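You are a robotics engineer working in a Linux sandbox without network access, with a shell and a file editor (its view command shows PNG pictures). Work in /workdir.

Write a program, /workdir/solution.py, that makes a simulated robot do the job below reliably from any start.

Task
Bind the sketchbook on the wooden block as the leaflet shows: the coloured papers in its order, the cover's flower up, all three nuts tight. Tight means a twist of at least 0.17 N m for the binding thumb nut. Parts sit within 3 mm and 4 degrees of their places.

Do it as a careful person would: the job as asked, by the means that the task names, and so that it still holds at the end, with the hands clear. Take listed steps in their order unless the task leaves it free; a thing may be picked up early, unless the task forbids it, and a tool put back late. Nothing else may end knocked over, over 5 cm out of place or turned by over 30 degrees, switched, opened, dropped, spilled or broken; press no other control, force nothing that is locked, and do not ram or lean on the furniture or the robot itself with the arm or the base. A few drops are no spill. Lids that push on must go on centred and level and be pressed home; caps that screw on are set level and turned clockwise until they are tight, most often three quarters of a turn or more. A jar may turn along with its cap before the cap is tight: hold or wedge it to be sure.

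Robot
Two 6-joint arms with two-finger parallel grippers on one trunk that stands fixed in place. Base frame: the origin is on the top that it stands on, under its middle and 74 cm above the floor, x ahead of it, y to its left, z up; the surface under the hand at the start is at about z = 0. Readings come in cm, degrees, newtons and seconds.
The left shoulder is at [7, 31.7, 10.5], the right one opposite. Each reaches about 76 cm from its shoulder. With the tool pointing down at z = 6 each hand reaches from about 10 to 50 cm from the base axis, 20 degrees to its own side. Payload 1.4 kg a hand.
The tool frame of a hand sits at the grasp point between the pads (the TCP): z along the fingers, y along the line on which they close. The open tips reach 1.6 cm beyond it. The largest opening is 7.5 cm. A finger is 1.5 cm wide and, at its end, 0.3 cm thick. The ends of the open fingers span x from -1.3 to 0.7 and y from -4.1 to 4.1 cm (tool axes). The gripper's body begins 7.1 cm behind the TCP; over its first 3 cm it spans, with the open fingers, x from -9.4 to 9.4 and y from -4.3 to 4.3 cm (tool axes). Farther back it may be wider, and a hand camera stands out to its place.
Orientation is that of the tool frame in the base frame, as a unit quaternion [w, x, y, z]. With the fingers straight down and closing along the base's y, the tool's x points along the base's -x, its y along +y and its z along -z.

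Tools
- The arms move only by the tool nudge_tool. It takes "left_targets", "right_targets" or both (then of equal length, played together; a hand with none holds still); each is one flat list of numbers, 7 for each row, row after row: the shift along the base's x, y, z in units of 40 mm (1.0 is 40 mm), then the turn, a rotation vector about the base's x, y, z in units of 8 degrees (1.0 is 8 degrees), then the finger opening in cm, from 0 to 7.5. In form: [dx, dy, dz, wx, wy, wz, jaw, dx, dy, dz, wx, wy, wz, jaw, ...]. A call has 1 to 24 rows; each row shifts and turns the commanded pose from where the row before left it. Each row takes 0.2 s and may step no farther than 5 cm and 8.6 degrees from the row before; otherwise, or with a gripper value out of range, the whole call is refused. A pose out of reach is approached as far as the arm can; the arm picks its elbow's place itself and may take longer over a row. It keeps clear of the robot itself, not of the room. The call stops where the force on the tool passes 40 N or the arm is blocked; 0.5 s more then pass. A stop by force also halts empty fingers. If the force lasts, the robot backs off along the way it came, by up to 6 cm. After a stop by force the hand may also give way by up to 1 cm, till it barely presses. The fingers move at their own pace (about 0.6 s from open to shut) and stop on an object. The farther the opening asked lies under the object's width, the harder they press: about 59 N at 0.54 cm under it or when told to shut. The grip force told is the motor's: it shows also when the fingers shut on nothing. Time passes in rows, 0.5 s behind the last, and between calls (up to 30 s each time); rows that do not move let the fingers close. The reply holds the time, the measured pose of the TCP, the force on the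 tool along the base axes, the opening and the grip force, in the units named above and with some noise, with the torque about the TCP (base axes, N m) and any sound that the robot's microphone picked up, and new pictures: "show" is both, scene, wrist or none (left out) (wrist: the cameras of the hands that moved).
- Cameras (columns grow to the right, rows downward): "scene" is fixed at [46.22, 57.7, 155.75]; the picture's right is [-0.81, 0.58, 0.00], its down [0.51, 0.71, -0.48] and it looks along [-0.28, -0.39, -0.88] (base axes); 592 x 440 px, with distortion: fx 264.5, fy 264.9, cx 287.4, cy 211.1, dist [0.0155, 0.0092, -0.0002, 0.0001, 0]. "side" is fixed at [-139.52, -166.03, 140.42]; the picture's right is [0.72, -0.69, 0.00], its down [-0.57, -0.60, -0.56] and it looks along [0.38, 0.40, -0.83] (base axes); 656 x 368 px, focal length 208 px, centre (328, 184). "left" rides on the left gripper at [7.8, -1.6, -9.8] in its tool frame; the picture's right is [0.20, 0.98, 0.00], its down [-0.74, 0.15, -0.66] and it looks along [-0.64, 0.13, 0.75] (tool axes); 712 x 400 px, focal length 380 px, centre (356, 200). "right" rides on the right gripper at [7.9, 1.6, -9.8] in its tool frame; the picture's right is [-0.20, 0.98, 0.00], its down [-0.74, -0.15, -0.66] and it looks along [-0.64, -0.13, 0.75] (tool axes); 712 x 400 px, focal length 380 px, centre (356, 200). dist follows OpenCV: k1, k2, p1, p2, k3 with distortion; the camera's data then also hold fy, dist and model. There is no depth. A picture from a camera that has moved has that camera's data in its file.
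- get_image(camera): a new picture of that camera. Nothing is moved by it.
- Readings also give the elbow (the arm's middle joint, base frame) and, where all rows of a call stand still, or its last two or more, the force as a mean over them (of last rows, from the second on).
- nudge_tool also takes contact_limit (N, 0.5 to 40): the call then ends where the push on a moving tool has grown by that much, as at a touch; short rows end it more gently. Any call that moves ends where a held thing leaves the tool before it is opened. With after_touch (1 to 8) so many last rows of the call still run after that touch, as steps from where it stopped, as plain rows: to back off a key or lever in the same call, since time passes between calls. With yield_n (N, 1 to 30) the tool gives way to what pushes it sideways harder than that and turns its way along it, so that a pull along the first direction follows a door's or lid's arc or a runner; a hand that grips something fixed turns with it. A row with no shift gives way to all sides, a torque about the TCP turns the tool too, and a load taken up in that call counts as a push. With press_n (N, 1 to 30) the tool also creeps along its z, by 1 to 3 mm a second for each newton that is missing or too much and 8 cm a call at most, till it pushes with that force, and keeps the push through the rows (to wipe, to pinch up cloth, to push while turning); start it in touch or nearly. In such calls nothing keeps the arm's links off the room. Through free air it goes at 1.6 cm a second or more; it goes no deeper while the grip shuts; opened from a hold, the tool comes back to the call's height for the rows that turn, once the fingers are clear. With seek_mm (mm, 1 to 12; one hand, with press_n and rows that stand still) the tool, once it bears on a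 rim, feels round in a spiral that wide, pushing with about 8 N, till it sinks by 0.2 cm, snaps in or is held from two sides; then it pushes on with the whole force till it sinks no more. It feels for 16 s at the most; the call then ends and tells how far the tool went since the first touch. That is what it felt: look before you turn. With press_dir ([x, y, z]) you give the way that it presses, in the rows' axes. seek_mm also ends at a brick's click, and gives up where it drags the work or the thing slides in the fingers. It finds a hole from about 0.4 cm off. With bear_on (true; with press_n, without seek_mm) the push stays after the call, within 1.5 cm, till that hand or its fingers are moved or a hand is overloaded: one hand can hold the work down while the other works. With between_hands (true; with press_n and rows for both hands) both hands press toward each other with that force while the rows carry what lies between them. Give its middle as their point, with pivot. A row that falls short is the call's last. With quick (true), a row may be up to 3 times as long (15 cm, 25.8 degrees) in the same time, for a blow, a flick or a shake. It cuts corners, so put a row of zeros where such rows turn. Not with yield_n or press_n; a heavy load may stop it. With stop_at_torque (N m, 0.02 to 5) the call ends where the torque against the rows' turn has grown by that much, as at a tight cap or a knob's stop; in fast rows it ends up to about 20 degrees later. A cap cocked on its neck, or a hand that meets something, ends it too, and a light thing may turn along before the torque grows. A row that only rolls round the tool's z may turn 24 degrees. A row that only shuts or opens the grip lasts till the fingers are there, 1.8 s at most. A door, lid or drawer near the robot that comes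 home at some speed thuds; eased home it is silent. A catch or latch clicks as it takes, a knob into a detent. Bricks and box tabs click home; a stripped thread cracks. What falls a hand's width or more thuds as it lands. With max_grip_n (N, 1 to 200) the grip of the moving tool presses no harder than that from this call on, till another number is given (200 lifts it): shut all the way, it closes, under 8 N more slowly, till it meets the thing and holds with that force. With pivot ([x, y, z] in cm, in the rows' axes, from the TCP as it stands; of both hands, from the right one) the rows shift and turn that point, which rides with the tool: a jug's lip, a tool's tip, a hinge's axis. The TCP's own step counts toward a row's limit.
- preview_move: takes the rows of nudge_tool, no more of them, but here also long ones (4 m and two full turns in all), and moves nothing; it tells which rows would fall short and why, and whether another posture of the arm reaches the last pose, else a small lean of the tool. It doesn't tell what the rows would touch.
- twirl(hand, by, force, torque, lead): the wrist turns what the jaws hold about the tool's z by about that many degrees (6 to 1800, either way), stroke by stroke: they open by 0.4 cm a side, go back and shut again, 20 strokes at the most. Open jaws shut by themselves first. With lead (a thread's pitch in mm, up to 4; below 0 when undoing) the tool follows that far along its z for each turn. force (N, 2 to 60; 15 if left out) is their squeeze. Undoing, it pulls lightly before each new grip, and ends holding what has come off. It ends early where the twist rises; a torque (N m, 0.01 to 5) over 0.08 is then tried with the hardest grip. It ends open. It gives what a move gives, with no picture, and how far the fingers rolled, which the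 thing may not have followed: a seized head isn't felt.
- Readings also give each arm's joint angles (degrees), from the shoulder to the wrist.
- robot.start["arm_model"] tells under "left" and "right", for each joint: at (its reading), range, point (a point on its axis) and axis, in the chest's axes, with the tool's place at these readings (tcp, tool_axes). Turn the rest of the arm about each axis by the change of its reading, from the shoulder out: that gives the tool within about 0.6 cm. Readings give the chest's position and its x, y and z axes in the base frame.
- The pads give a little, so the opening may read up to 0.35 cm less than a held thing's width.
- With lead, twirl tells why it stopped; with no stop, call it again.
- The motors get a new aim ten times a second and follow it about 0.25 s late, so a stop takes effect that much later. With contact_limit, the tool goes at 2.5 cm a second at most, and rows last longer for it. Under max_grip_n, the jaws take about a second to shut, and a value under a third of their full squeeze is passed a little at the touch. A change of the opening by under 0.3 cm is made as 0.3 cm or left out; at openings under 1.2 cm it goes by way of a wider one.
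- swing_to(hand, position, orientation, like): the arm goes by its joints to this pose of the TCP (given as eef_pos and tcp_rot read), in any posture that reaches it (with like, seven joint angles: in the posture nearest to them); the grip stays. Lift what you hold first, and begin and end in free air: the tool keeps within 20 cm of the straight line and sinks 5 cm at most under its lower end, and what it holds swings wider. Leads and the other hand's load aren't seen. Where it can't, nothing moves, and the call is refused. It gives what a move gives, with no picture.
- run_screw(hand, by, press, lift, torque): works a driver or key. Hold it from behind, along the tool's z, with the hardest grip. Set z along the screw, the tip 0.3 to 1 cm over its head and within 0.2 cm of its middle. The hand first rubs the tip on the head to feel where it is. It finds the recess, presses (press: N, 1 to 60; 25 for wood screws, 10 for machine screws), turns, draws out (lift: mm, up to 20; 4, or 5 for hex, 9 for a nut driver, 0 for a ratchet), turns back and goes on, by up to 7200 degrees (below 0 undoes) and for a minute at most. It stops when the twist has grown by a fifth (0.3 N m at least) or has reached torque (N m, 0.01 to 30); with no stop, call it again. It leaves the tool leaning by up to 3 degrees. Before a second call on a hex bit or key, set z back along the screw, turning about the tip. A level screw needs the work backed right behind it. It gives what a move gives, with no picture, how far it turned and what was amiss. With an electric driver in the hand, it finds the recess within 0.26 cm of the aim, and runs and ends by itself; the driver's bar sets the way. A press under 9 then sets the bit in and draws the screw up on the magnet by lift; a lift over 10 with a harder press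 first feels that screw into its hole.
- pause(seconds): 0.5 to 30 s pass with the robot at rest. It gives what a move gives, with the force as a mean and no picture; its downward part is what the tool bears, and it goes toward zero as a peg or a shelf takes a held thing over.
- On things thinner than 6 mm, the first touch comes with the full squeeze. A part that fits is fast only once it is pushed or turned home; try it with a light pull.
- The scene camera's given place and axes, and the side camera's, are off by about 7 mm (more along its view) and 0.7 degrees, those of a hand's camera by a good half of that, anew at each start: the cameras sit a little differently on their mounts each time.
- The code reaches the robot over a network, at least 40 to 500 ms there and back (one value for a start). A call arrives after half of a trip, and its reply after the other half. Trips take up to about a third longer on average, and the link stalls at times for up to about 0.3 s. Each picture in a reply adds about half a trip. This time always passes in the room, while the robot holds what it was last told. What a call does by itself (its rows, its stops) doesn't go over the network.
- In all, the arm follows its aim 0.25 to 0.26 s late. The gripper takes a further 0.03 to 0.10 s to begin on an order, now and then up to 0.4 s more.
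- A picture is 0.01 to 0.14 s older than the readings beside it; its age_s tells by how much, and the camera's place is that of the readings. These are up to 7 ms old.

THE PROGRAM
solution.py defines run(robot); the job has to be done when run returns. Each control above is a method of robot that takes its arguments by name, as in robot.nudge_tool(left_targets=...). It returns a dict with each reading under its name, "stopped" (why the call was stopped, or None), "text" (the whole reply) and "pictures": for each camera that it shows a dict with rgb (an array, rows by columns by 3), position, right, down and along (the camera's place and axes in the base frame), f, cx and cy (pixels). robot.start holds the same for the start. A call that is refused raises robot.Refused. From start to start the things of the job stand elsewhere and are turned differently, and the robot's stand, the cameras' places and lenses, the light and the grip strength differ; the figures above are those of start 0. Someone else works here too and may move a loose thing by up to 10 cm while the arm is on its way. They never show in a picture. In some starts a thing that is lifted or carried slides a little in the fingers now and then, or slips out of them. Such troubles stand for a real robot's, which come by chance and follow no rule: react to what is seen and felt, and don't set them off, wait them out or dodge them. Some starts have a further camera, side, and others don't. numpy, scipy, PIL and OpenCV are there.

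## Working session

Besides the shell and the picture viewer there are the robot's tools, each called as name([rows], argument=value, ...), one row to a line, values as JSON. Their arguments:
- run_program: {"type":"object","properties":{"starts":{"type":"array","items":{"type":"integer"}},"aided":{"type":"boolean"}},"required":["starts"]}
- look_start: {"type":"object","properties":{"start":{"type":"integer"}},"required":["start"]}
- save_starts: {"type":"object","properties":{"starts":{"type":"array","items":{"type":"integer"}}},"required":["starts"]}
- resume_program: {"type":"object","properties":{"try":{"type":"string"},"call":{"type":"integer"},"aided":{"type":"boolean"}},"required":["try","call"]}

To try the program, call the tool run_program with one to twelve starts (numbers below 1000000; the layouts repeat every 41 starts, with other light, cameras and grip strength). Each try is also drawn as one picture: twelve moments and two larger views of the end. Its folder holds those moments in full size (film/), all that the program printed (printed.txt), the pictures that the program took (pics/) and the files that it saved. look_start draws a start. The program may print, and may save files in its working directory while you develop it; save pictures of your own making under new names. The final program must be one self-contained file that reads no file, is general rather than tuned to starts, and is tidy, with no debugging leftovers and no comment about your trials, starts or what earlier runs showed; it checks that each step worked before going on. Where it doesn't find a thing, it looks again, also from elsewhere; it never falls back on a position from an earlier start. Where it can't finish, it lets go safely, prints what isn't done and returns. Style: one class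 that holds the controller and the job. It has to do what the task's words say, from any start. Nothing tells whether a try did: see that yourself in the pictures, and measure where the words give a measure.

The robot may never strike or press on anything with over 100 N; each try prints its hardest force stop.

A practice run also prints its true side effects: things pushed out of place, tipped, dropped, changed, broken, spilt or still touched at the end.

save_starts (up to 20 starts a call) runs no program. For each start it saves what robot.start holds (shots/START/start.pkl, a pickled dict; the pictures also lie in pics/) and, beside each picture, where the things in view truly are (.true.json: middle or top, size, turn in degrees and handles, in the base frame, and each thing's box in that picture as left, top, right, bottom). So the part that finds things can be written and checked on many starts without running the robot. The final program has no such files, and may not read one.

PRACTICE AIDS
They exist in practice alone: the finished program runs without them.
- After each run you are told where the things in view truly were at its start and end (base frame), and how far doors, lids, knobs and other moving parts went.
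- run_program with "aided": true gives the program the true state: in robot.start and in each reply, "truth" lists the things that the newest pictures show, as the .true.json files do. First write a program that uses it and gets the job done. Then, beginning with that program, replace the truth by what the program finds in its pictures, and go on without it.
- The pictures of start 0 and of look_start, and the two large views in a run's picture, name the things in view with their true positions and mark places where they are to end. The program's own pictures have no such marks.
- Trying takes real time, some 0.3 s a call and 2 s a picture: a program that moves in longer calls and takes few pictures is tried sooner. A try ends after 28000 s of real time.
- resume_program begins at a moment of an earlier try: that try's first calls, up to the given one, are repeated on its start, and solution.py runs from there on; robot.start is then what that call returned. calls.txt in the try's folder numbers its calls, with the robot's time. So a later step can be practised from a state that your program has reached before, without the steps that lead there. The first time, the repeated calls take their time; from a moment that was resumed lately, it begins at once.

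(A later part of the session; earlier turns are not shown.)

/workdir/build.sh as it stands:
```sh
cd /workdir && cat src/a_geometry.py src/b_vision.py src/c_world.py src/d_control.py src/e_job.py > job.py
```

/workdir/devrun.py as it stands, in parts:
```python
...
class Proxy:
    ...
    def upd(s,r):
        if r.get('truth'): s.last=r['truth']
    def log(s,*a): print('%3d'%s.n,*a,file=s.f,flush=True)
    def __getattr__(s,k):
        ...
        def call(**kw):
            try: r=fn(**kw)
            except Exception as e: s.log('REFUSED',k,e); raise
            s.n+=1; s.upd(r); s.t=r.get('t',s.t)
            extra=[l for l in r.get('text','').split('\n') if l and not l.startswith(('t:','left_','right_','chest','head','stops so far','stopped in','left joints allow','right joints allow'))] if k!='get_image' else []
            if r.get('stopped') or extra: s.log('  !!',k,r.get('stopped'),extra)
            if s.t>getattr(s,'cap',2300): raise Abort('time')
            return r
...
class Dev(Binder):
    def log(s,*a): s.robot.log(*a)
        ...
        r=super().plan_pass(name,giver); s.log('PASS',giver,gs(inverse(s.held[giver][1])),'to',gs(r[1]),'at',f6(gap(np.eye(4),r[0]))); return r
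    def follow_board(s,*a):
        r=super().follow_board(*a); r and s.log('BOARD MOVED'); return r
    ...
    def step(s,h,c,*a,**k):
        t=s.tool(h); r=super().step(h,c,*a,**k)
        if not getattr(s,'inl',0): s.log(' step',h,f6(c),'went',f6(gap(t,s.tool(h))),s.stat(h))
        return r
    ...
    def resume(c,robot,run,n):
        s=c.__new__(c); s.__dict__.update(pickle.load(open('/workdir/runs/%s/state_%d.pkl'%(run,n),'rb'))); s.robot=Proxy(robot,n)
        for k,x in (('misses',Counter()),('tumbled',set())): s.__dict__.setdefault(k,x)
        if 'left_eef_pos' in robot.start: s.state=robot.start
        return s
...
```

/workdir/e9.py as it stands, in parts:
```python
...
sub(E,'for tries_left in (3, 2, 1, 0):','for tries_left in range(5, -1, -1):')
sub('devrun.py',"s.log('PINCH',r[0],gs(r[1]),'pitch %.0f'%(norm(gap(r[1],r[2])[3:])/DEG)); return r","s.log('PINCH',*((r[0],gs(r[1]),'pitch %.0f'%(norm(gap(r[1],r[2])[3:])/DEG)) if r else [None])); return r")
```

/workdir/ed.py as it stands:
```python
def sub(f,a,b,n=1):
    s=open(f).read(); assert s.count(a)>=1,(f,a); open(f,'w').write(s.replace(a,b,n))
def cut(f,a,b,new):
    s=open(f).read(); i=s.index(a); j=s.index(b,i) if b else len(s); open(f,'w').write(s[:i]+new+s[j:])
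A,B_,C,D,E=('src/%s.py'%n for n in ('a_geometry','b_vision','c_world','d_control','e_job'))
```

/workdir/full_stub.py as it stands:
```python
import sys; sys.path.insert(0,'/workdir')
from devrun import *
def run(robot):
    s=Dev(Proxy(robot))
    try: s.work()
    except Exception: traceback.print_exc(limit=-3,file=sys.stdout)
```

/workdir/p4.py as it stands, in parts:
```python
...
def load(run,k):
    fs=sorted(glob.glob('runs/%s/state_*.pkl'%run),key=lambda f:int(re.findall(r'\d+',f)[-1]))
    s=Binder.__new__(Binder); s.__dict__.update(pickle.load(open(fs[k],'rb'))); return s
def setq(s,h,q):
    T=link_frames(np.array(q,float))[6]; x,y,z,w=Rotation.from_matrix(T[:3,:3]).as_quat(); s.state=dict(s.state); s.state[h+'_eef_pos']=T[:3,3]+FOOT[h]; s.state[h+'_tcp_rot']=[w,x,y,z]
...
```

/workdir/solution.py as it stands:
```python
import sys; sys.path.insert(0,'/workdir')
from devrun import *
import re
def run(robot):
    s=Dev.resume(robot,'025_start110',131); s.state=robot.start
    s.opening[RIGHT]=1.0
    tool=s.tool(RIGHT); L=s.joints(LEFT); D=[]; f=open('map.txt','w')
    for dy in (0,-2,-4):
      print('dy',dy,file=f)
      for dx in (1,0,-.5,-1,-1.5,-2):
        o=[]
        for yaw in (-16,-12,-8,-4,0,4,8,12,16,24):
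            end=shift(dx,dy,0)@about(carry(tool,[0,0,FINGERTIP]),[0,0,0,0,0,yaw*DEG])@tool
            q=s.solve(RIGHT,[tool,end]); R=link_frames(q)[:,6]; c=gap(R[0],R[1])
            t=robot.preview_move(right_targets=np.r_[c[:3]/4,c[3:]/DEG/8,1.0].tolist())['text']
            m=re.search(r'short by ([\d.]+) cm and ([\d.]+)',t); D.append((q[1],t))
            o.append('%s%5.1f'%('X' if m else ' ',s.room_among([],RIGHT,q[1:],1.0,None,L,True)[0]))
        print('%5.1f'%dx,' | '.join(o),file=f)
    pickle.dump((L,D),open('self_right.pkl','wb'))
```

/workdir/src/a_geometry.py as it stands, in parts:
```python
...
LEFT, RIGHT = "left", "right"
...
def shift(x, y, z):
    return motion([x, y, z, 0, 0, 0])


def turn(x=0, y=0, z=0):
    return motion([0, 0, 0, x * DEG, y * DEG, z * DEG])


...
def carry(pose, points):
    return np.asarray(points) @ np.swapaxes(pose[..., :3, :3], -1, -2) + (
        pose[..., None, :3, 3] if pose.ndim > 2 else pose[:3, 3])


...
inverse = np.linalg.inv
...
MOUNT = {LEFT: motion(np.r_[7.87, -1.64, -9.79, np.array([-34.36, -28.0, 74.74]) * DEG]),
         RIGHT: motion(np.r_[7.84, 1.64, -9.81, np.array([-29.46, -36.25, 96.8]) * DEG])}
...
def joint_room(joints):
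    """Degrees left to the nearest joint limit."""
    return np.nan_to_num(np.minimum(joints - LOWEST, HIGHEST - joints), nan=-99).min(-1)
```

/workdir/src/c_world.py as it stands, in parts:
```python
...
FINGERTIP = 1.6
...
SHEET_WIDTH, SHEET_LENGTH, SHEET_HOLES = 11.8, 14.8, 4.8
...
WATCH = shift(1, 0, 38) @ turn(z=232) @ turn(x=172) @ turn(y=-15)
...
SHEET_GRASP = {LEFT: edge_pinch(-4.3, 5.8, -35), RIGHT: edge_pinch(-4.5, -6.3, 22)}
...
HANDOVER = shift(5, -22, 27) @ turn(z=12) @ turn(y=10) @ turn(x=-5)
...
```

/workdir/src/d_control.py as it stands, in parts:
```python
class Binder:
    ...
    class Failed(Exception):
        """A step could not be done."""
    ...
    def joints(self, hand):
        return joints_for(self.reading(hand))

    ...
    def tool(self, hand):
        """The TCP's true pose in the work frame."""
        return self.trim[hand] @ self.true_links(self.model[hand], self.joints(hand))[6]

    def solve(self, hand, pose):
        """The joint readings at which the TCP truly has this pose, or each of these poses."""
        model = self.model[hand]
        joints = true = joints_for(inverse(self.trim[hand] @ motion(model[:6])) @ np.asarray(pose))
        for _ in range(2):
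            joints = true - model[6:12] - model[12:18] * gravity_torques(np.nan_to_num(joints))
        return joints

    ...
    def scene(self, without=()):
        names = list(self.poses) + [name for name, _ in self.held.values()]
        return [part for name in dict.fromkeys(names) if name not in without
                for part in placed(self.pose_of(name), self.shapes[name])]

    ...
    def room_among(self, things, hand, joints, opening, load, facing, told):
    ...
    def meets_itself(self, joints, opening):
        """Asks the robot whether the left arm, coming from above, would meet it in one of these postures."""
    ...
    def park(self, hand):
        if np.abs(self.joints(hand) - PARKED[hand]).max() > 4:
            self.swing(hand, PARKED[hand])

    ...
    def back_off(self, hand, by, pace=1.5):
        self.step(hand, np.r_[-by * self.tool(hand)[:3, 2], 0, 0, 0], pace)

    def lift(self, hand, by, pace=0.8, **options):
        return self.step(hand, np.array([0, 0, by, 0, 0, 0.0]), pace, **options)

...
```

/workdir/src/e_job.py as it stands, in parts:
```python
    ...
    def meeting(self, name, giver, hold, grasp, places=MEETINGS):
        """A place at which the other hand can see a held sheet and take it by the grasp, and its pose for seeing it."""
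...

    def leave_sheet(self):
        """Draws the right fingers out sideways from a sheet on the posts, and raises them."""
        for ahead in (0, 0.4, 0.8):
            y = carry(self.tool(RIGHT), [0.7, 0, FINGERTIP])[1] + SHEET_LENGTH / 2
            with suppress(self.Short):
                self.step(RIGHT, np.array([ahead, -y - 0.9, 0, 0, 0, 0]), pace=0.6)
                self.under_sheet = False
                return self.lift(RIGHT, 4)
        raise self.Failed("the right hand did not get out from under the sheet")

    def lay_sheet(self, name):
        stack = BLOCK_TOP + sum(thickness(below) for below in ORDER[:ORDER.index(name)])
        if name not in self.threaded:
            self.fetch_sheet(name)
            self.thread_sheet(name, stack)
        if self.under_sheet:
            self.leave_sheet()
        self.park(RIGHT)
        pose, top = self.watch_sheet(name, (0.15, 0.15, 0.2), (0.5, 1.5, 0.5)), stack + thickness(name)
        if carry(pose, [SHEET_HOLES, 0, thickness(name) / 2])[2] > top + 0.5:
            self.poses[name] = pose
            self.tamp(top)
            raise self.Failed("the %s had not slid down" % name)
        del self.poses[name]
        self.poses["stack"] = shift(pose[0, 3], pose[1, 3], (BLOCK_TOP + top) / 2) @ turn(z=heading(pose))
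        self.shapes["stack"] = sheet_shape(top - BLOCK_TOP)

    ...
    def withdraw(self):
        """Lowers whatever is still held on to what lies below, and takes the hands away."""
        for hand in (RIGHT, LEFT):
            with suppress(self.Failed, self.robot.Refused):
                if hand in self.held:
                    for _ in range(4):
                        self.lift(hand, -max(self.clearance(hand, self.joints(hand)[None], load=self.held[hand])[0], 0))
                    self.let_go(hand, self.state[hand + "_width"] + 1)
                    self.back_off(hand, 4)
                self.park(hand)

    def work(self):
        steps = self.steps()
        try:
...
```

```bash
cd /workdir; cat > e2.py <<'EOF'
from ed import *
cut(E,'    def leave_sheet(self):','    def lay_sheet(self, name):','''    def leave_sheet(self):
        """Draws the right fingers out sideways from a sheet on the posts, and raises them."""
        for ahead in (0, 0.4, 0.8):
            inside = carry(self.tool(RIGHT), [0.7, 0, FINGERTIP])[1] + SHEET_LENGTH / 2
            with suppress(self.Short):
                self.step(RIGHT, np.array([ahead, -inside - 0.9, 0, 0, 0, 0]), pace=0.6)
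                break
        else:
            raise self.Failed("the right hand did not get out from under the sheet")
        self.under_sheet = False
        self.lift(RIGHT, 4)

''')
sub(E,'''                    self.back_off(hand, 4)
                self.park(hand)
''','''                    self.back_off(hand, 4)
                elif hand == RIGHT and self.under_sheet:
                    self.leave_sheet()
                self.park(hand)
''')
sub('devrun.py',"(('misses',Counter()),","(('misses',Counter()),('under_sheet',False),")
sub('devrun.py',"    def follow_board(s,*a):","""    def meets_itself(s,j,o):
        r=super().meets_itself(j,o); r and s.log('MEETS',j[0].round()); return r
    def follow_board(s,*a):""")
sub('devrun.py',"s.n+=1; s.upd(r)","s.n+=k!='preview_move'; s.upd(r)")
sub('devrun.py',"if k!='get_image' else []","if k not in('get_image','preview_move') else []")
EOF
python3 e2.py && sh build.sh && cat > p10.py <<'EOF'
from p4 import *
for run in ('025_start110','022_start100','025_start106','025_start107','025_start112'):
    s=load(run,3); s.trim[RIGHT]=np.eye(4); setq(s,LEFT,s.solve(LEFT,WATCH@inverse(MOUNT[LEFT]))); L=s.joints(LEFT); o=[]
    for z in (7.3,10):
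        T=shift(2.7,0,z)@turn(y=2)@shift(-4.8,0,0)@SHEET_GRASP[RIGHT]; q=s.solve(RIGHT,[T,shift(0,-3.3,0)@T,shift(0,-3.3,4)@T])
        o+=[s.room_among([],RIGHT,q,1.2,None,L,True).round(1),s.room_among(s.scene(['stack','back cover','block','bar']),RIGHT,q,1.2,None,L,False).round(1),joint_room(q).round()]
    s.held[LEFT]=('white paper',inverse(SHEET_GRASP[LEFT])); s.poses.pop('white paper'); s.opening={LEFT:0,RIGHT:2.6}
    print(run,*o,s.meeting('white paper',LEFT,SHEET_GRASP[LEFT],SHEET_GRASP[RIGHT],HANDOVER[None]) is not None)
EOF
python3 p10.py; cp full_stub.py solution.py
```

```text
025_start110 [0.5 0.6 0.6] [0.5 0.6 0.6] [17. 17. 17.] [0.4 0.6 0.8] [0.4 0.6 0.8] [17. 17. 17.] True
022_start100 [2.3 2.4 2.2] [1.5 0.9 1. ] [27. 27. 27.] [2.1 2.3 2.3] [2.2 0.9 1. ] [27. 27. 27.] True
025_start106 [1.3 1.7 2.1] [1.4 0.9 1. ] [24. 24. 24.] [1.4 1.9 2.7] [1.4 0.9 1. ] [24. 24. 24.] True
025_start107 [3.7 4.  4. ] [2.2 0.9 1. ] [24. 24. 24.] [3.5 3.9 4.2] [2.2 0.9 1. ] [24. 24. 24.] True
025_start112 [3.4 4.1 4.6] [2.2 0.9 1. ] [24. 24. 24.] [3.8 4.4 4.9] [2.2 0.9 1. ] [24. 24. 24.] True
```

run_program(starts=[107,112,106,110,111,117,115,95,96,100,102,122], aided=true)

```text
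start 107: the program ran to its end; ended at 1485 s after 940 calls; force stops 0; side effects: none; picture: runs/028_start107/film.png
truly, at the start (base frame, cm): post bar middle [26.1, 66.3, 3.5], turned 41.0 degrees; back cover middle [37.8, 8.5, 6.8], turned 90.0 degrees; white paper block middle [41.8, 59.5, 6.8], turned 90.0 degrees; yellow paper block middle [45.8, 8.5, 6.8], turned 90.0 degrees; pink paper block middle [45.8, 59.5, 6.8], turned 90.0 degrees; blue paper block middle [33.8, 8.5, 6.8], turned 90.0 degrees; green paper block middle [37.8, 59.5, 6.8], turned 90.0 degrees; brown paper block middle [41.8, 8.5, 6.8], turned 90.0 degrees; front cover middle [33.8, 59.5, 6.8], turned 90.0 degrees; spine strip middle [25.5, 7.0, 2.2], turned -90.0 degrees; binding thumb nut middle [30.9, 39.5, 1.5], turned 57.0 degrees; binding thumb nut middle [21.1, 39.8, 1.5], turned 35.0 degrees; binding thumb nut middle [26.8, 35.0, 1.5], turned 34.0 degrees; yellow t-shirt middle [43.7, -21.0, 2.2], its own corners (two of the hem, then the upper outer ends) [[38.7, -23.3, 0.3], [44.1, -20.4, 0.2], [46.9, -27.2, 0.1], [39.3, -9.5, 0.1]], the middle of its top edge [48.2, -17.5, 0.2], 22% lying open; bookbinding board middle [35.0, 34.0, 2.0], turned -90.0 degrees; binding block middle [41.0, 34.0, 3.4], turned -90.0 degrees
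truly, at the end (base frame, cm): post bar middle [43.7, 34.0, 8.1], turned -91.0 degrees; back cover middle [38.9, 33.9, 6.1], turned 90.0 degrees; white paper block middle [38.9, 33.9, 6.4], turned -90.0 degrees; yellow paper block middle [38.9, 33.9, 6.9], turned 90.0 degrees; pink paper block middle [38.9, 34.0, 7.3], turned -90.0 degrees; blue paper block middle [38.9, 34.0, 7.8], turned 90.0 degrees; green paper block middle [38.9, 34.0, 8.3], turned -90.0 degrees; brown paper block middle [38.9, 34.0, 8.8], turned 89.0 degrees; front cover middle [38.9, 34.0, 9.2], turned -91.0 degrees; spine strip middle [43.7, 34.0, 9.6], turned 89.0 degrees; binding thumb nut middle [43.7, 33.9, 10.4], turned 69.0 degrees; binding thumb nut middle [43.7, 28.7, 10.4], turned -159.0 degrees; binding thumb nut middle [43.8, 39.1, 10.4], turned -166.0 degrees; yellow t-shirt middle [43.7, -21.0, 2.2], its own corners (two of the hem, then the upper outer ends) [[38.7, -23.3, 0.3], [44.1, -20.4, 0.2], [46.9, -27.2, 0.1], [39.3, -9.5, 0.1]], the middle of its top edge [48.2, -17.5, 0.2], 22% lying open; bookbinding board middle [35.0, 34.0, 2.0], turned -90.0 degrees; binding block middle [41.0, 34.0, 3.4], turned -90.0 degrees

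start 112: the program ran to its end; ended at 1559 s after 960 calls; force stops 0; side effects: none; picture: runs/028_start112/film.png
truly, at the start (base frame, cm): post bar middle [22.2, 67.9, 3.5], turned 143.0 degrees; back cover middle [37.8, 13.5, 6.8], turned 90.0 degrees; white paper block middle [41.8, 64.5, 6.8], turned 90.0 degrees; yellow paper block middle [45.8, 13.5, 6.8], turned 90.0 degrees; pink paper block middle [45.8, 64.5, 6.8], turned 90.0 degrees; blue paper block middle [33.8, 13.5, 6.8], turned 90.0 degrees; green paper block middle [37.8, 64.5, 6.8], turned 90.0 degrees; brown paper block middle [41.8, 13.5, 6.8], turned 90.0 degrees; front cover middle [33.8, 64.5, 6.8], turned 90.0 degrees; spine strip middle [25.5, 12.0, 2.2], turned -90.0 degrees; binding thumb nut middle [21.3, 52.0, 1.5], turned -170.0 degrees; binding thumb nut middle [18.7, 33.4, 0.6], turned -105.0 degrees; yellow t-shirt middle [43.7, -16.0, 2.2], its own corners (two of the hem, then the upper outer ends) [[38.7, -18.3, 0.3], [44.1, -15.4, 0.2], [46.9, -22.2, 0.1], [39.3, -4.5, 0.1]], the middle of its top edge [48.2, -12.5, 0.2], 22% lying open; bookbinding board middle [35.0, 39.0, 2.0], turned -90.0 degrees; binding block middle [41.0, 39.0, 3.4], turned -90.0 degrees
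truly, at the end (base frame, cm): post bar middle [43.7, 38.9, 8.1], turned 89.0 degrees; back cover middle [38.9, 38.9, 6.1], turned 90.0 degrees; white paper block middle [38.9, 38.9, 6.4], turned -90.0 degrees; yellow paper block middle [38.9, 38.9, 6.9], turned 89.0 degrees; blue paper block middle [38.9, 38.9, 7.8], turned 89.0 degrees; green paper block middle [38.8, 38.9, 8.3], turned -91.0 degrees; brown paper block middle [38.9, 38.9, 8.8], turned 89.0 degrees; front cover middle [38.9, 39.0, 9.2], turned -91.0 degrees; spine strip middle [43.7, 38.9, 9.6], turned 89.0 degrees; binding thumb nut middle [43.7, 33.7, 10.4], turned 165.0 degrees; binding thumb nut middle [43.7, 38.9, 10.4], turned -112.0 degrees; yellow t-shirt middle [43.7, -16.0, 2.2], its own corners (two of the hem, then the upper outer ends) [[38.7, -18.3, 0.3], [44.1, -15.4, 0.2], [46.9, -22.2, 0.1], [39.3, -4.5, 0.1]], the middle of its top edge [48.2, -12.5, 0.2], 22% lying open; bookbinding board middle [35.0, 39.0, 2.0], turned -90.0 degrees; binding block middle [41.0, 38.9, 3.4], turned -90.0 degrees

start 106: the program ran to its end; ended at 1786 s after 1001 calls; force stops 0; side effects: none; picture: runs/028_start106/film.png
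truly, at the start (base frame, cm): post bar middle [22.9, 32.8, 3.5], turned 156.0 degrees; back cover middle [32.8, 8.5, 6.8], turned 90.0 degrees; white paper block middle [36.8, 59.5, 6.8], turned 90.0 degrees; yellow paper block middle [40.8, 8.5, 6.8], turned 90.0 degrees; pink paper block middle [40.8, 59.5, 6.8], turned 90.0 degrees; blue paper block middle [28.8, 8.5, 6.8], turned 90.0 degrees; green paper block middle [32.8, 59.5, 6.8], turned 90.0 degrees; brown paper block middle [36.8, 8.5, 6.8], turned 90.0 degrees; front cover middle [28.8, 59.5, 6.8], turned 90.0 degrees; spine strip middle [20.5, 7.0, 2.2], turned -90.0 degrees; binding thumb nut middle [32.3, 47.6, 1.5], turned -142.0 degrees; binding thumb nut middle [14.3, 42.5, 1.1], turned -153.0 degrees; binding thumb nut middle [25.1, 39.6, 1.5], turned -23.0 degrees; yellow t-shirt middle [38.7, -21.0, 2.2], its own corners (two of the hem, then the upper outer ends) [[33.7, -23.3, 0.3], [39.1, -20.4, 0.2], [41.9, -27.2, 0.1], [34.3, -9.5, 0.1]], the middle of its top edge [43.2, -17.5, 0.2], 22% lying open; bookbinding board middle [30.0, 34.0, 2.0], turned -90.0 degrees; binding block middle [36.0, 34.0, 3.4], turned -90.0 degrees
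truly, at the end (base frame, cm): post bar middle [38.7, 33.9, 8.1], turned 89.0 degrees; back cover middle [33.9, 33.9, 6.1], turned 90.0 degrees; white paper block middle [33.9, 33.9, 6.4], turned -90.0 degrees; yellow paper block middle [33.9, 33.9, 6.9], turned 90.0 degrees; pink paper block middle [33.9, 33.9, 7.4], turned -91.0 degrees; blue paper block middle [33.9, 33.9, 7.8], turned 90.0 degrees; green paper block middle [33.9, 33.9, 8.3], turned -91.0 degrees; brown paper block middle [33.9, 33.9, 8.8], turned 89.0 degrees; front cover middle [34.0, 33.9, 9.2], turned -91.0 degrees; spine strip middle [38.7, 33.9, 9.6], turned 89.0 degrees; binding thumb nut middle [38.8, 33.9, 10.4], turned -1.0 degrees; binding thumb nut middle [38.7, 28.7, 10.4], turned 132.0 degrees; binding thumb nut middle [38.8, 39.1, 10.4], turned 143.0 degrees; yellow t-shirt middle [38.7, -21.0, 2.2], its own corners (two of the hem, then the upper outer ends) [[33.7, -23.3, 0.3], [39.1, -20.4, 0.2], [41.9, -27.2, 0.1], [34.3, -9.5, 0.1]], the middle of its top edge [43.2, -17.5, 0.2], 22% lying open; bookbinding board middle [30.0, 34.0, 2.0], turned -90.0 degrees; binding block middle [36.0, 33.9, 3.4], turned -90.0 degrees

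start 110: the program ran to its end; ended at 2089 s after 1029 calls; force stops 0; side effects: none; picture: runs/028_start110/film.png
truly, at the start (base frame, cm): post bar middle [16.5, 53.0, 3.5], turned -63.0 degrees; back cover middle [32.8, 13.5, 6.8], turned 90.0 degrees; white paper block middle [36.8, 64.5, 6.8], turned 90.0 degrees; yellow paper block middle [40.8, 13.5, 6.8], turned 90.0 degrees; pink paper block middle [40.8, 64.5, 6.8], turned 90.0 degrees; blue paper block middle [28.8, 13.5, 6.8], turned 90.0 degrees; brown paper block middle [36.8, 13.5, 6.8], turned 90.0 degrees; front cover middle [28.8, 64.5, 6.8], turned 90.0 degrees; spine strip middle [20.5, 12.0, 2.2], turned -90.0 degrees; binding thumb nut middle [15.9, 65.3, 1.5], turned -36.0 degrees; yellow t-shirt middle [38.7, -16.0, 2.2], its own corners (two of the hem, then the upper outer ends) [[33.7, -18.3, 0.3], [39.1, -15.4, 0.2], [41.9, -22.2, 0.1], [34.3, -4.5, 0.1]], the middle of its top edge [43.2, -12.5, 0.2], 22% lying open; bookbinding board middle [30.0, 39.0, 2.0], turned -90.0 degrees; binding block middle [36.0, 39.0, 3.4], turned -90.0 degrees
truly, at the end (base frame, cm): post bar middle [38.7, 38.9, 8.1], turned -91.0 degrees; front cover middle [33.9, 39.0, 9.2], turned -91.0 degrees; spine strip middle [38.7, 38.9, 9.6], turned 89.0 degrees; binding thumb nut middle [38.8, 38.9, 10.4], turned 179.0 degrees; binding thumb nut middle [38.7, 33.7, 10.4], turned -35.0 degrees; yellow t-shirt middle [38.7, -16.0, 2.2], its own corners (two of the hem, then the upper outer ends) [[33.7, -18.3, 0.3], [39.1, -15.4, 0.2], [41.9, -22.2, 0.1], [34.3, -4.5, 0.1]], the middle of its top edge [43.2, -12.5, 0.2], 22% lying open; bookbinding board middle [30.0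, 39.0, 2.0], turned -90.0 degrees; binding block middle [36.0, 38.9, 3.4], turned -90.0 degrees; bookbinding leaflet middle [56.7, 36.9, 13.3], turned -91.0 degrees

start 111: the program ran to its end; ended at 622 s after 378 calls; force stops 0; side effects: none; picture: runs/028_start111/film.png
truly, at the start (base frame, cm): post bar middle [26.8, 58.1, 3.5], turned -112.0 degrees; back cover middle [37.8, 8.5, 6.8], turned 90.0 degrees; white paper block middle [41.8, 59.5, 6.8], turned 90.0 degrees; yellow paper block middle [45.8, 8.5, 6.8], turned 90.0 degrees; pink paper block middle [45.8, 59.5, 6.8], turned 90.0 degrees; blue paper block middle [33.8, 8.5, 6.8], turned 90.0 degrees; green paper block middle [37.8, 59.5, 6.8], turned 90.0 degrees; brown paper block middle [41.8, 8.5, 6.8], turned 90.0 degrees; front cover middle [33.8, 59.5, 6.8], turned 90.0 degrees; spine strip middle [25.5, 7.0, 2.2], turned -90.0 degrees; binding thumb nut middle [27.7, 45.5, 1.5], turned -38.0 degrees; yellow t-shirt middle [43.7, -21.0, 2.2], its own corners (two of the hem, then the upper outer ends) [[38.7, -23.3, 0.3], [44.1, -20.4, 0.2], [46.9, -27.2, 0.1], [39.3, -9.5, 0.1]], the middle of its top edge [48.2, -17.5, 0.2], 22% lying open; bookbinding board middle [35.0, 34.0, 2.0], turned -90.0 degrees; binding block middle [41.0, 34.0, 3.4], turned -90.0 degrees
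truly, at the end (base frame, cm): back cover middle [38.9, 33.8, 6.1], turned 91.0 degrees; white paper block middle [38.9, 33.8, 6.4], turned -89.0 degrees; pink paper block middle [38.9, 33.8, 7.4], turned -89.0 degrees; blue paper block middle [31.0, 15.6, 3.2], turned 86.0 degrees; green paper block middle [37.8, 59.5, 6.8], turned 90.0 degrees; brown paper block middle [41.8, 8.5, 6.8], turned 90.0 degrees; front cover middle [33.8, 59.5, 6.8], turned 90.0 degrees; spine strip middle [25.8, 6.9, 2.2], turned -86.0 degrees; yellow t-shirt middle [43.7, -21.0, 2.2], its own corners (two of the hem, then the upper outer ends) [[38.7, -23.3, 0.3], [44.1, -20.4, 0.2], [46.9, -27.2, 0.1], [39.3, -9.5, 0.1]], the middle of its top edge [48.2, -17.5, 0.2], 22% lying open; bookbinding board middle [35.0, 34.0, 2.0], turned -90.0 degrees; binding block middle [41.0, 34.0, 3.4], turned -90.0 degrees
Trouble: the bar slipped out of the left hand.
Trouble: the blue paper slipped out of the left hand.
Trouble: the left arm fell short.
Trouble: the right arm did not get to its place.
Trouble: the right arm did not get to its place.
Trouble: the right arm did not get to its place.
Trouble: the right arm did not get to its place.
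Stopped, as the right arm did not get to its place. Not done: blue paper, green paper, brown paper, front cover, spine strip, nut 1, running down nut 1, nut 2, running down nut 2, nut 3, running down nut 3, tightening nut 1, tightening nut 2, tightening nut 3.

start 117: the program ran to its end; ended at 1886 s after 977 calls; force stops 0; side effects: none; picture: runs/028_start117/film.png
truly, at the start (base frame, cm): post bar middle [25.5, 43.2, 3.5], turned 98.0 degrees; back cover middle [37.8, 8.5, 6.8], turned 90.0 degrees; white paper block middle [41.8, 59.5, 6.8], turned 90.0 degrees; yellow paper block middle [45.8, 8.5, 6.8], turned 90.0 degrees; pink paper block middle [45.8, 59.5, 6.8], turned 90.0 degrees; blue paper block middle [33.8, 8.5, 6.8], turned 90.0 degrees; green paper block middle [37.8, 59.5, 6.8], turned 90.0 degrees; brown paper block middle [41.8, 8.5, 6.8], turned 90.0 degrees; front cover middle [33.8, 59.5, 6.8], turned 90.0 degrees; spine strip middle [25.5, 7.0, 2.2], turned -90.0 degrees; binding thumb nut middle [25.7, 30.5, 1.5], turned -131.0 degrees; yellow t-shirt middle [43.7, -21.0, 2.2], its own corners (two of the hem, then the upper outer ends) [[38.7, -23.3, 0.3], [44.1, -20.4, 0.2], [46.9, -27.2, 0.1], [39.3, -9.5, 0.1]], the middle of its top edge [48.2, -17.5, 0.2], 22% lying open; bookbinding board middle [35.0, 34.0, 2.0], turned -90.0 degrees; binding block middle [41.0, 34.0, 3.4], turned -90.0 degrees
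truly, at the end (base frame, cm): post bar middle [43.7, 33.9, 8.1], turned 89.0 degrees; back cover middle [38.9, 33.9, 6.1], turned 90.0 degrees; white paper block middle [38.9, 33.9, 6.4], turned -90.0 degrees; yellow paper block middle [38.9, 33.9, 6.9], turned 90.0 degrees; pink paper block middle [38.9, 33.9, 7.4], turned -90.0 degrees; blue paper block middle [38.9, 33.9, 7.8], turned 90.0 degrees; green paper block middle [38.9, 33.9, 8.3], turned -91.0 degrees; brown paper block middle [38.9, 33.9, 8.8], turned 89.0 degrees; front cover middle [38.9, 33.9, 9.2], turned -91.0 degrees; spine strip middle [43.7, 33.9, 9.6], turned 89.0 degrees; binding thumb nut middle [43.7, 28.7, 10.4], turned 135.0 degrees; binding thumb nut middle [43.8, 33.9, 10.4], turned 32.0 degrees; yellow t-shirt middle [43.7, -21.0, 2.2], its own corners (two of the hem, then the upper outer ends) [[38.7, -23.3, 0.3], [44.1, -20.4, 0.2], [46.9, -27.2, 0.1], [39.3, -9.5, 0.1]], the middle of its top edge [48.2, -17.5, 0.2], 22% lying open; bookbinding board middle [35.0, 34.0, 2.0], turned -90.0 degrees; binding block middle [41.0, 33.9, 3.4], turned -90.0 degrees
Trouble: the strip did not slip into its place.

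start 115: the program ran to its end; ended at 1837 s after 1077 calls; force stops 0; side effects: none; picture: runs/028_start115/film.png
truly, at the start (base frame, cm): post bar middle [20.7, 64.7, 3.5], turned -16.0 degrees; back cover middle [37.8, 8.5, 6.8], turned 90.0 degrees; white paper block middle [41.8, 59.5, 6.8], turned 90.0 degrees; yellow paper block middle [45.8, 8.5, 6.8], turned 90.0 degrees; pink paper block middle [45.8, 59.5, 6.8], turned 90.0 degrees; blue paper block middle [33.8, 8.5, 6.8], turned 90.0 degrees; green paper block middle [37.8, 59.5, 6.8], turned 90.0 degrees; brown paper block middle [41.8, 8.5, 6.8], turned 90.0 degrees; front cover middle [33.8, 59.5, 6.8], turned 90.0 degrees; spine strip middle [25.5, 7.0, 2.2], turned -90.0 degrees; yellow t-shirt middle [43.7, -21.0, 2.2], its own corners (two of the hem, then the upper outer ends) [[38.7, -23.3, 0.3], [44.1, -20.4, 0.2], [46.9, -27.2, 0.1], [39.3, -9.5, 0.1]], the middle of its top edge [48.2, -17.5, 0.2], 22% lying open; bookbinding board middle [35.0, 34.0, 2.0], turned -90.0 degrees; binding block middle [41.0, 34.0, 3.4], turned -90.0 degrees
truly, at the end (base frame, cm): post bar middle [43.7, 33.9, 8.1], turned -91.0 degrees; front cover middle [38.9, 34.0, 9.2], turned -90.0 degrees; spine strip middle [43.7, 33.9, 9.6], turned 90.0 degrees; binding thumb nut middle [43.7, 28.7, 10.4], turned 52.0 degrees; binding thumb nut middle [43.8, 33.9, 10.4], turned -71.0 degrees; yellow t-shirt middle [43.7, -21.0, 2.2], its own corners (two of the hem, then the upper outer ends) [[38.7, -23.3, 0.3], [44.1, -20.4, 0.2], [46.9, -27.2, 0.1], [39.3, -9.5, 0.1]], the middle of its top edge [48.2, -17.5, 0.2], 22% lying open; bookbinding board middle [35.0, 34.0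, 2.0], turned -90.0 degrees; binding block middle [41.0, 33.9, 3.4], turned -90.0 degrees
Trouble: the nut 3 was not found.
Trouble: the nut 3 was not found.
Trouble: the nut 3 was not found.

start 95: the program ran to its end; ended at 1532 s after 972 calls; force stops 0; side effects: none; picture: runs/028_start95/film.png
truly, at the start (base frame, cm): post bar middle [44.5, 43.9, 3.5], turned -95.0 degrees; back cover middle [32.8, 8.5, 6.8], turned 90.0 degrees; white paper block middle [36.8, 59.5, 6.8], turned 90.0 degrees; yellow paper block middle [40.8, 8.5, 6.8], turned 90.0 degrees; pink paper block middle [40.8, 59.5, 6.8], turned 90.0 degrees; blue paper block middle [28.8, 8.5, 6.8], turned 90.0 degrees; green paper block middle [32.8, 59.5, 6.8], turned 90.0 degrees; brown paper block middle [36.8, 8.5, 6.8], turned 90.0 degrees; front cover middle [28.8, 59.5, 6.8], turned 90.0 degrees; spine strip middle [20.5, 7.0, 2.2], turned -90.0 degrees; binding thumb nut middle [17.8, 62.7, 1.5], turned -115.0 degrees; binding thumb nut middle [10.6, 42.3, 0.6], turned -60.0 degrees; yellow t-shirt middle [38.7, -21.0, 2.2], its own corners (two of the hem, then the upper outer ends) [[33.7, -23.3, 0.3], [39.1, -20.4, 0.2], [41.9, -27.2, 0.1], [34.3, -9.5, 0.1]], the middle of its top edge [43.2, -17.5, 0.2], 22% lying open; bookbinding board middle [30.0, 34.0, 2.0], turned -90.0 degrees; binding block middle [36.0, 34.0, 3.4], turned -90.0 degrees
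truly, at the end (base frame, cm): post bar middle [38.7, 33.9, 8.1], turned -91.0 degrees; back cover middle [33.9, 33.9, 6.1], turned 90.0 degrees; white paper block middle [33.9, 33.9, 6.4], turned -90.0 degrees; yellow paper block middle [33.9, 33.9, 6.9], turned 90.0 degrees; pink paper block middle [33.9, 33.9, 7.4], turned -90.0 degrees; blue paper block middle [33.9, 33.9, 7.8], turned 90.0 degrees; green paper block middle [33.9, 34.0, 8.3], turned -91.0 degrees; brown paper block middle [33.9, 34.0, 8.8], turned 89.0 degrees; front cover middle [34.0, 34.0, 9.2], turned -91.0 degrees; spine strip middle [38.7, 34.0, 9.6], turned 89.0 degrees; binding thumb nut middle [38.7, 33.9, 10.4], turned 15.0 degrees; binding thumb nut middle [38.8, 39.1, 10.4], turned -57.0 degrees; binding thumb nut middle [38.7, 28.7, 10.4], turned 103.0 degrees; yellow t-shirt middle [38.7, -21.0, 2.2], its own corners (two of the hem, then the upper outer ends) [[33.7, -23.3, 0.3], [39.1, -20.4, 0.2], [41.9, -27.2, 0.1], [34.3, -9.5, 0.1]], the middle of its top edge [43.2, -17.5, 0.2], 22% lying open; bookbinding board middle [30.0, 34.0, 2.0], turned -90.0 degrees; binding block middle [36.0, 33.9, 3.4], turned -90.0 degrees

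start 96: the program ran to its end; ended at 1164 s after 627 calls; force stops 0; side effects: none; picture: runs/028_start96/film.png
truly, at the start (base frame, cm): post bar middle [18.6, 58.9, 3.5], turned -79.0 degrees; back cover middle [32.8, 8.5, 6.8], turned 90.0 degrees; white paper block middle [36.8, 59.5, 6.8], turned 90.0 degrees; yellow paper block middle [40.8, 8.5, 6.8], turned 90.0 degrees; pink paper block middle [40.8, 59.5, 6.8], turned 90.0 degrees; blue paper block middle [28.8, 8.5, 6.8], turned 90.0 degrees; green paper block middle [32.8, 59.5, 6.8], turned 90.0 degrees; brown paper block middle [36.8, 8.5, 6.8], turned 90.0 degrees; front cover middle [28.8, 59.5, 6.8], turned 90.0 degrees; spine strip middle [20.5, 7.0, 2.2], turned -90.0 degrees; binding block middle [36.0, 34.0, 3.4], turned -90.0 degrees; yellow t-shirt middle [38.7, -21.0, 2.2], its own corners (two of the hem, then the upper outer ends) [[33.7, -23.3, 0.3], [39.1, -20.4, 0.2], [41.9, -27.2, 0.1], [34.3, -9.5, 0.1]], the middle of its top edge [43.2, -17.5, 0.2], 22% lying open; bookbinding board middle [30.0, 34.0, 2.0], turned -90.0 degrees; bookbinding leaflet middle [57.0, 34.0, 13.3], turned -90.0 degrees; pantograph kit board middle [37.0, 17.0, -29.4], turned -90.0 degrees
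truly, at the end (base frame, cm): post bar middle [38.7, 33.9, 8.1], turned -90.0 degrees; back cover middle [33.9, 33.8, 6.1], turned 91.0 degrees; white paper block middle [33.9, 33.8, 6.4], turned -89.0 degrees; yellow paper block middle [33.9, 33.8, 6.9], turned 91.0 degrees; pink paper block middle [33.9, 33.9, 7.4], turned -90.0 degrees; blue paper block middle [33.9, 33.9, 7.9], turned 90.0 degrees; green paper block middle [33.9, 33.9, 8.4], turned -90.0 degrees; brown paper block middle [33.9, 33.9, 8.9], turned 90.0 degrees; front cover middle [33.9, 33.9, 9.3], turned -90.0 degrees; spine strip middle [38.7, 34.0, 9.6], turned 90.0 degrees; binding thumb nut middle [13.9, 29.7, 0.8], turned 73.0 degrees; bookbinding board middle [30.0, 34.0, 2.0], turned -90.0 degrees; yellow t-shirt middle [38.7, -21.0, 2.2], its own corners (two of the hem, then the upper outer ends) [[33.7, -23.3, 0.3], [39.1, -20.4, 0.2], [41.9, -27.2, 0.1], [34.3, -9.5, 0.1]], the middle of its top edge [43.2, -17.5, 0.2], 22% lying open; binding block middle [36.0, 34.0, 3.4], turned -90.0 degrees; bookbinding leaflet middle [57.0, 34.0, 13.3], turned -90.0 degrees
Trouble: there is no way to grasp the nut 2.
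Trouble: there is no way to grasp the nut 2.
Trouble: there is no way to grasp the nut 2.
Trouble: there is no way to grasp the nut 2.
Trouble: there is no way to grasp the nut 2.
Trouble: there is no way to grasp the nut 2.
Stopped, as there is no way to grasp the nut 2. Not done: nut 2, running down nut 2, nut 3, running down nut 3, tightening nut 1, tightening nut 2, tightening nut 3.

start 100: the program ran to its end; ended at 1652 s after 1008 calls; force stops 0; side effects: none; picture: runs/028_start100/film.png
truly, at the start (base frame, cm): post bar middle [19.5, 60.2, 3.5], turned 12.0 degrees; back cover middle [32.8, 13.5, 6.8], turned 90.0 degrees; white paper block middle [36.8, 64.5, 6.8], turned 90.0 degrees; yellow paper block middle [40.8, 13.5, 6.8], turned 90.0 degrees; pink paper block middle [40.8, 64.5, 6.8], turned 90.0 degrees; blue paper block middle [28.8, 13.5, 6.8], turned 90.0 degrees; green paper block middle [32.8, 64.5, 6.8], turned 90.0 degrees; brown paper block middle [36.8, 13.5, 6.8], turned 90.0 degrees; front cover middle [28.8, 64.5, 6.8], turned 90.0 degrees; spine strip middle [20.5, 12.0, 2.2], turned -90.0 degrees; binding thumb nut middle [18.3, 44.5, 1.5], turned 16.0 degrees; binding block middle [36.0, 39.0, 3.4], turned -90.0 degrees; yellow t-shirt middle [38.7, -16.0, 2.2], its own corners (two of the hem, then the upper outer ends) [[33.7, -18.3, 0.3], [39.1, -15.4, 0.2], [41.9, -22.2, 0.1], [34.3, -4.5, 0.1]], the middle of its top edge [43.2, -12.5, 0.2], 22% lying open; bookbinding board middle [30.0, 39.0, 2.0], turned -90.0 degrees; bookbinding leaflet middle [57.0, 39.0, 13.3], turned -90.0 degrees
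truly, at the end (base frame, cm): post bar middle [38.7, 38.9, 8.1], turned -91.0 degrees; back cover middle [33.9, 38.8, 6.1], turned 90.0 degrees; white paper block middle [33.9, 38.9, 6.4], turned -90.0 degrees; yellow paper block middle [33.9, 38.9, 6.9], turned 90.0 degrees; pink paper block middle [33.9, 38.9, 7.4], turned -90.0 degrees; blue paper block middle [33.9, 38.9, 7.8], turned 90.0 degrees; green paper block middle [33.9, 38.9, 8.3], turned -90.0 degrees; brown paper block middle [33.9, 39.0, 8.8], turned 89.0 degrees; front cover middle [33.9, 39.0, 9.2], turned -90.0 degrees; spine strip middle [38.7, 39.0, 9.6], turned 89.0 degrees; binding thumb nut middle [38.7, 38.9, 10.4], turned -76.0 degrees; binding thumb nut middle [38.8, 44.1, 10.4], turned 165.0 degrees; binding thumb nut middle [38.6, 33.7, 10.4], turned 152.0 degrees; bookbinding board middle [30.0, 39.0, 2.0], turned -90.0 degrees; binding block middle [36.0, 38.9, 3.4], turned -90.0 degrees; yellow t-shirt middle [38.7, -16.0, 2.2], its own corners (two of the hem, then the upper outer ends) [[33.7, -18.3, 0.3], [39.1, -15.4, 0.2], [41.9, -22.2, 0.1], [34.3, -4.5, 0.1]], the middle of its top edge [43.2, -12.5, 0.2], 22% lying open
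Trouble: the nut 3 was not where it had been.

start 102: the program ran to its end; ended at 2026 s after 1052 calls; force stops 0; side effects: none; picture: runs/028_start102/film.png
truly, at the start (base frame, cm): post bar middle [25.8, 58.1, 3.5], turned -64.0 degrees; back cover middle [37.8, 8.5, 6.8], turned 90.0 degrees; white paper block middle [41.8, 59.5, 6.8], turned 90.0 degrees; yellow paper block middle [45.8, 8.5, 6.8], turned 90.0 degrees; pink paper block middle [45.8, 59.5, 6.8], turned 90.0 degrees; blue paper block middle [33.8, 8.5, 6.8], turned 90.0 degrees; green paper block middle [37.8, 59.5, 6.8], turned 90.0 degrees; brown paper block middle [41.8, 8.5, 6.8], turned 90.0 degrees; front cover middle [33.8, 59.5, 6.8], turned 90.0 degrees; spine strip middle [25.5, 7.0, 2.2], turned -90.0 degrees; binding thumb nut middle [19.0, 55.2, 0.8], turned -91.0 degrees; yellow t-shirt middle [43.7, -21.0, 2.2], its own corners (two of the hem, then the upper outer ends) [[38.7, -23.3, 0.3], [44.1, -20.4, 0.2], [46.9, -27.2, 0.1], [39.3, -9.5, 0.1]], the middle of its top edge [48.2, -17.5, 0.2], 22% lying open; bookbinding board middle [35.0, 34.0, 2.0], turned -90.0 degrees; binding block middle [41.0, 34.0, 3.4], turned -90.0 degrees
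truly, at the end (base frame, cm): post bar middle [43.7, 33.9, 8.1], turned -91.0 degrees; front cover middle [38.9, 34.0, 9.2], turned -91.0 degrees; spine strip middle [43.7, 34.0, 9.6], turned 89.0 degrees; binding thumb nut middle [43.8, 39.1, 10.4], turned 60.0 degrees; binding thumb nut middle [43.7, 33.9, 10.4], turned -135.0 degrees; binding thumb nut middle [43.7, 28.7, 10.4], turned -159.0 degrees; yellow t-shirt middle [43.7, -21.0, 2.2], its own corners (two of the hem, then the upper outer ends) [[38.7, -23.3, 0.3], [44.1, -20.4, 0.2], [46.9, -27.2, 0.1], [39.3, -9.5, 0.1]], the middle of its top edge [48.2, -17.5, 0.2], 22% lying open; bookbinding board middle [35.0, 34.0, 2.0], turned -90.0 degrees; binding block middle [41.0, 34.0, 3.4], turned -90.0 degrees
Trouble: the nut 1 slipped out of the left hand.
Trouble: the nut 1 slipped out of the left hand.
Trouble: the nut 1 slipped out of the left hand.

start 122: the program ran to its end; ended at 1619 s after 1093 calls; force stops 0; side effects: none; picture: runs/028_start122/film.png
truly, at the start (base frame, cm): post bar middle [23.0, 51.5, 3.5], turned -17.0 degrees; back cover middle [37.8, 8.5, 6.8], turned 90.0 degrees; white paper block middle [41.8, 59.5, 6.8], turned 90.0 degrees; yellow paper block middle [45.8, 8.5, 6.8], turned 90.0 degrees; pink paper block middle [45.8, 59.5, 6.8], turned 90.0 degrees; blue paper block middle [33.8, 8.5, 6.8], turned 90.0 degrees; green paper block middle [37.8, 59.5, 6.8], turned 90.0 degrees; brown paper block middle [41.8, 8.5, 6.8], turned 90.0 degrees; front cover middle [33.8, 59.5, 6.8], turned 90.0 degrees; spine strip middle [25.5, 7.0, 2.2], turned -90.0 degrees; binding thumb nut middle [20.8, 16.4, 1.5], turned 111.0 degrees;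 binding thumb nut middle [18.6, 35.4, 0.6], turned 53.0 degrees; binding thumb nut middle [25.6, 31.4, 1.5], turned -21.0 degrees; yellow t-shirt middle [43.7, -21.0, 2.2], its own corners (two of the hem, then the upper outer ends) [[38.7, -23.3, 0.3], [44.1, -20.4, 0.2], [46.9, -27.2, 0.1], [39.3, -9.5, 0.1]], the middle of its top edge [48.2, -17.5, 0.2], 22% lying open; bookbinding board middle [35.0, 34.0, 2.0], turned -90.0 degrees; binding block middle [41.0, 34.0, 3.4], turned -90.0 degrees
truly, at the end (base frame, cm): post bar middle [43.7, 33.9, 8.1], turned -91.0 degrees; back cover middle [38.9, 33.8, 6.1], turned 90.0 degrees; white paper block middle [38.9, 33.8, 6.4], turned -90.0 degrees; yellow paper block middle [38.9, 33.8, 6.9], turned 90.0 degrees; pink paper block middle [38.9, 33.9, 7.3], turned -90.0 degrees; blue paper block middle [38.9, 33.9, 7.8], turned 90.0 degrees; green paper block middle [38.9, 33.9, 8.3], turned -90.0 degrees; brown paper block middle [38.9, 33.9, 8.8], turned 89.0 degrees; front cover middle [38.9, 33.9, 9.2], turned -91.0 degrees; spine strip middle [43.7, 34.0, 9.6], turned 89.0 degrees; binding thumb nut middle [43.7, 33.9, 10.4], turned -1.0 degrees; binding thumb nut middle [43.8, 39.1, 10.4], turned 142.0 degrees; binding thumb nut middle [43.7, 28.7, 10.4], turned 165.0 degrees; yellow t-shirt middle [43.7, -21.0, 2.2], its own corners (two of the hem, then the upper outer ends) [[38.7, -23.3, 0.3], [44.1, -20.4, 0.2], [46.9, -27.2, 0.1], [39.3, -9.5, 0.1]], the middle of its top edge [48.2, -17.5, 0.2], 22% lying open; bookbinding board middle [35.0, 34.0, 2.0], turned -90.0 degrees; binding block middle [41.0, 34.0, 3.4], turned -90.0 degrees
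```

```bash
cd /workdir; grep -n "TROUBLE" runs/028_start111/dev.log | head -4; awk '$1>=325' runs/028_start111/dev.log | grep -v "locate" | cut -c1-250 | head -60
```

```text
53: 50 TROUBLE the bar slipped out of the left hand
304:289 TROUBLE the blue paper slipped out of the left hand
328:316 TROUBLE the left arm fell short
338:322 TROUBLE the right arm did not get to its place
325  jaws right 2.6 F[-1. -1. -2.] T[ 0.06 -0.01  0.01] w2.63 g 0.0
325  route right 0 vias to [ 25. -25. 120.  15.   0.  90.] 0.0s
326   !! nudge_tool None ['right hand out of reach, approached as far as the arm can: row 2 (row 2: the arm would meet the other arm; short by 0.6 cm and 0.0 degrees)', 'the left forearm leant on something, up to 4 N']
326  route right 0 vias to [ 25. -25. 120.  15.   0.  90.] 0.0s
327   !! nudge_tool None ['right hand out of reach, approached as far as the arm can: row 1 (row 1: the arm would meet the other arm; short by 1.2 cm and 2.0 degrees)', 'the left forearm leant on something, up to 4 N']
327  route right 0 vias to [ 25. -25. 120.  15.   0.  90.] 0.0s
328   !! nudge_tool None ['right hand out of reach, approached as far as the arm can: row 1 (row 1: the arm would meet the other arm; short by 1.3 cm and 2.0 degrees)']
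328 TROUBLE the right arm did not get to its place
329   !! nudge_tool None ['left hand out of reach, approached as far as the arm can: row 1 (row 1: the arm would meet the other arm; short by 0.7 cm and 0.0 degrees)']
330  step right [0.00 0.00 3.50 | 0.00 0.00 0.00] went [-0.09 -0.14 2.65 | -1.68 0.73 0.24] F[-1. -1. -2.] T[ 0.06 -0.04 -0.03] w2.63
331  jaws right 2.6 F[-0. -1. -2.] T[ 0.01  0.03 -0.01] w2.63 g 0.1
331  route right 0 vias to [ 25. -25. 120.  15.   0.  90.] 0.0s
332   !! nudge_tool None ['right hand out of reach, approached as far as the arm can: row 2 (row 2: the arm would meet the other arm; short by 0.5 cm and 0.0 degrees)', 'the left forearm leant on something, up to 5 N']
332  route right 0 vias to [ 25. -25. 120.  15.   0.  90.] 0.0s
333   !! nudge_tool None ['right hand out of reach, approached as far as the arm can: row 1 (row 1: the arm would meet the other arm; short by 1.3 cm and 2.0 degrees)', 'the left forearm leant on something, up to 5 N']
333  route right 0 vias to [ 25. -25. 120.  15.   0.  90.] 0.0s
334   !! nudge_tool None ['right hand out of reach, approached as far as the arm can: row 1 (row 1: the arm would meet the other arm; short by 1.3 cm and 2.0 degrees)']
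334 TROUBLE the right arm did not get to its place
335   !! nudge_tool None ['left hand out of reach, approached as far as the arm can: row 1 (row 1: the arm would meet the other arm; short by 0.7 cm and 0.0 degrees)']
336  step right [0.00 0.00 3.50 | 0.00 0.00 0.00] went [-0.28 -0.05 2.80 | -1.24 0.64 0.23] F[ 0. -1. -2.] T[ 0.03 -0.06  0.04] w2.63
337  jaws right 2.6 F[-0. -0. -2.] T[ 0.07 -0.02  0.06] w2.63 g 0.0
337  route right 0 vias to [ 25. -25. 120.  15.   0.  90.] 0.0s
338   !! nudge_tool None ['right hand out of reach, approached as far as the arm can: row 2 (row 2: the arm would meet the other arm; short by 0.6 cm and 0.0 degrees)', 'the left forearm leant on something, up to 5 N']
338  route right 0 vias to [ 25. -25. 120.  15.   0.  90.] 0.0s
339   !! nudge_tool None ['right hand out of reach, approached as far as the arm can: row 1 (row 1: the arm would meet the other arm; short by 1.4 cm and 1.0 degrees)', 'the left forearm leant on something, up to 5 N']
339  route right 0 vias to [ 25. -25. 120.  15.   0.  90.] 0.0s
340   !! nudge_tool None ['right hand out of reach, approached as far as the arm can: row 1 (row 1: the arm would meet the other arm; short by 1.4 cm and 1.0 degrees)']
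340 TROUBLE the right arm did not get to its place
341   !! nudge_tool None ['left hand out of reach, approached as far as the arm can: row 1 (row 1: the arm would meet the other arm; short by 0.7 cm and 0.0 degrees)']
342  step right [0.00 0.00 3.50 | 0.00 0.00 0.00] went [-0.11 0.01 2.80 | -1.40 0.74 0.15] F[-1. -1. -2.] T[ 0.05 -0.02  0.03] w2.63
342  route right 0 vias to [ 25. -25. 120.  15.   0.  90.] 0.0s
343   !! nudge_tool None ['right hand out of reach, approached as far as the arm can: row 2 (row 2: the arm would meet the other arm; short by 0.7 cm and 0.0 degrees)', 'the left forearm leant on something, up to 5 N']
343  route right 0 vias to [ 25. -25. 120.  15.   0.  90.] 0.0s
344   !! nudge_tool None ['right hand out of reach, approached as far as the arm can: row 1 (row 1: the arm would meet the other arm; short by 1.3 cm and 1.0 degrees)', 'the left forearm leant on something, up to 4 N']
344  route right 0 vias to [ 25. -25. 120.  15.   0.  90.] 0.0s
345   !! nudge_tool None ['right hand out of reach, approached as far as the arm can: row 1 (row 1: the arm would meet the other arm; short by 1.4 cm and 2.0 degrees)']
346  step left [0.00 0.00 -0.38 | 0.00 0.00 0.00] went [-0.01 0.02 -0.15 | 0.03 0.09 0.05] F[-0. -1. -0.] T[-0.02 -0.02  0.  ] w0.42
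347  step left [0.00 0.00 -0.34 | 0.00 0.00 0.00] went [-0.06 0.00 -0.30 | 0.05 -0.08 -0.17] F[ 1. -1. -0.] T[-0.05 -0.01  0.03] w0.42
348  step left [0.00 0.00 -0.44 | 0.00 0.00 0.00] went [0.03 0.04 -0.42 | -0.12 -0.06 0.22] F[ 0. -1.  0.] T[-0.06 -0.02 -0.03] w0.42
349  step left [0.00 0.00 -0.70 | 0.00 0.00 0.00] went [-0.02 -0.02 -0.68 | 0.03 0.05 -0.09] F[ 1. -2.  1.] T[-0.03 -0.01 -0.02] w0.42
350  jaws left 1.42 F[0. 2. 0.] T[-0.04 -0.04  0.  ] w1.43 g 0.1
351   !! nudge_tool None ['the left forearm leant on something, up to 5 N']
351  step left [-2.95 -1.92 1.90 | 0.00 0.00 0.00] went [-2.97 -1.76 1.82 | 0.75 0.18 -0.14] F[-1.  4. -3.] T[ 0.02 -0.02 -0.05] w1.43
351  route left 2 vias to [ 60. -15.  92.  75.   0.   0.] 13.2s
```

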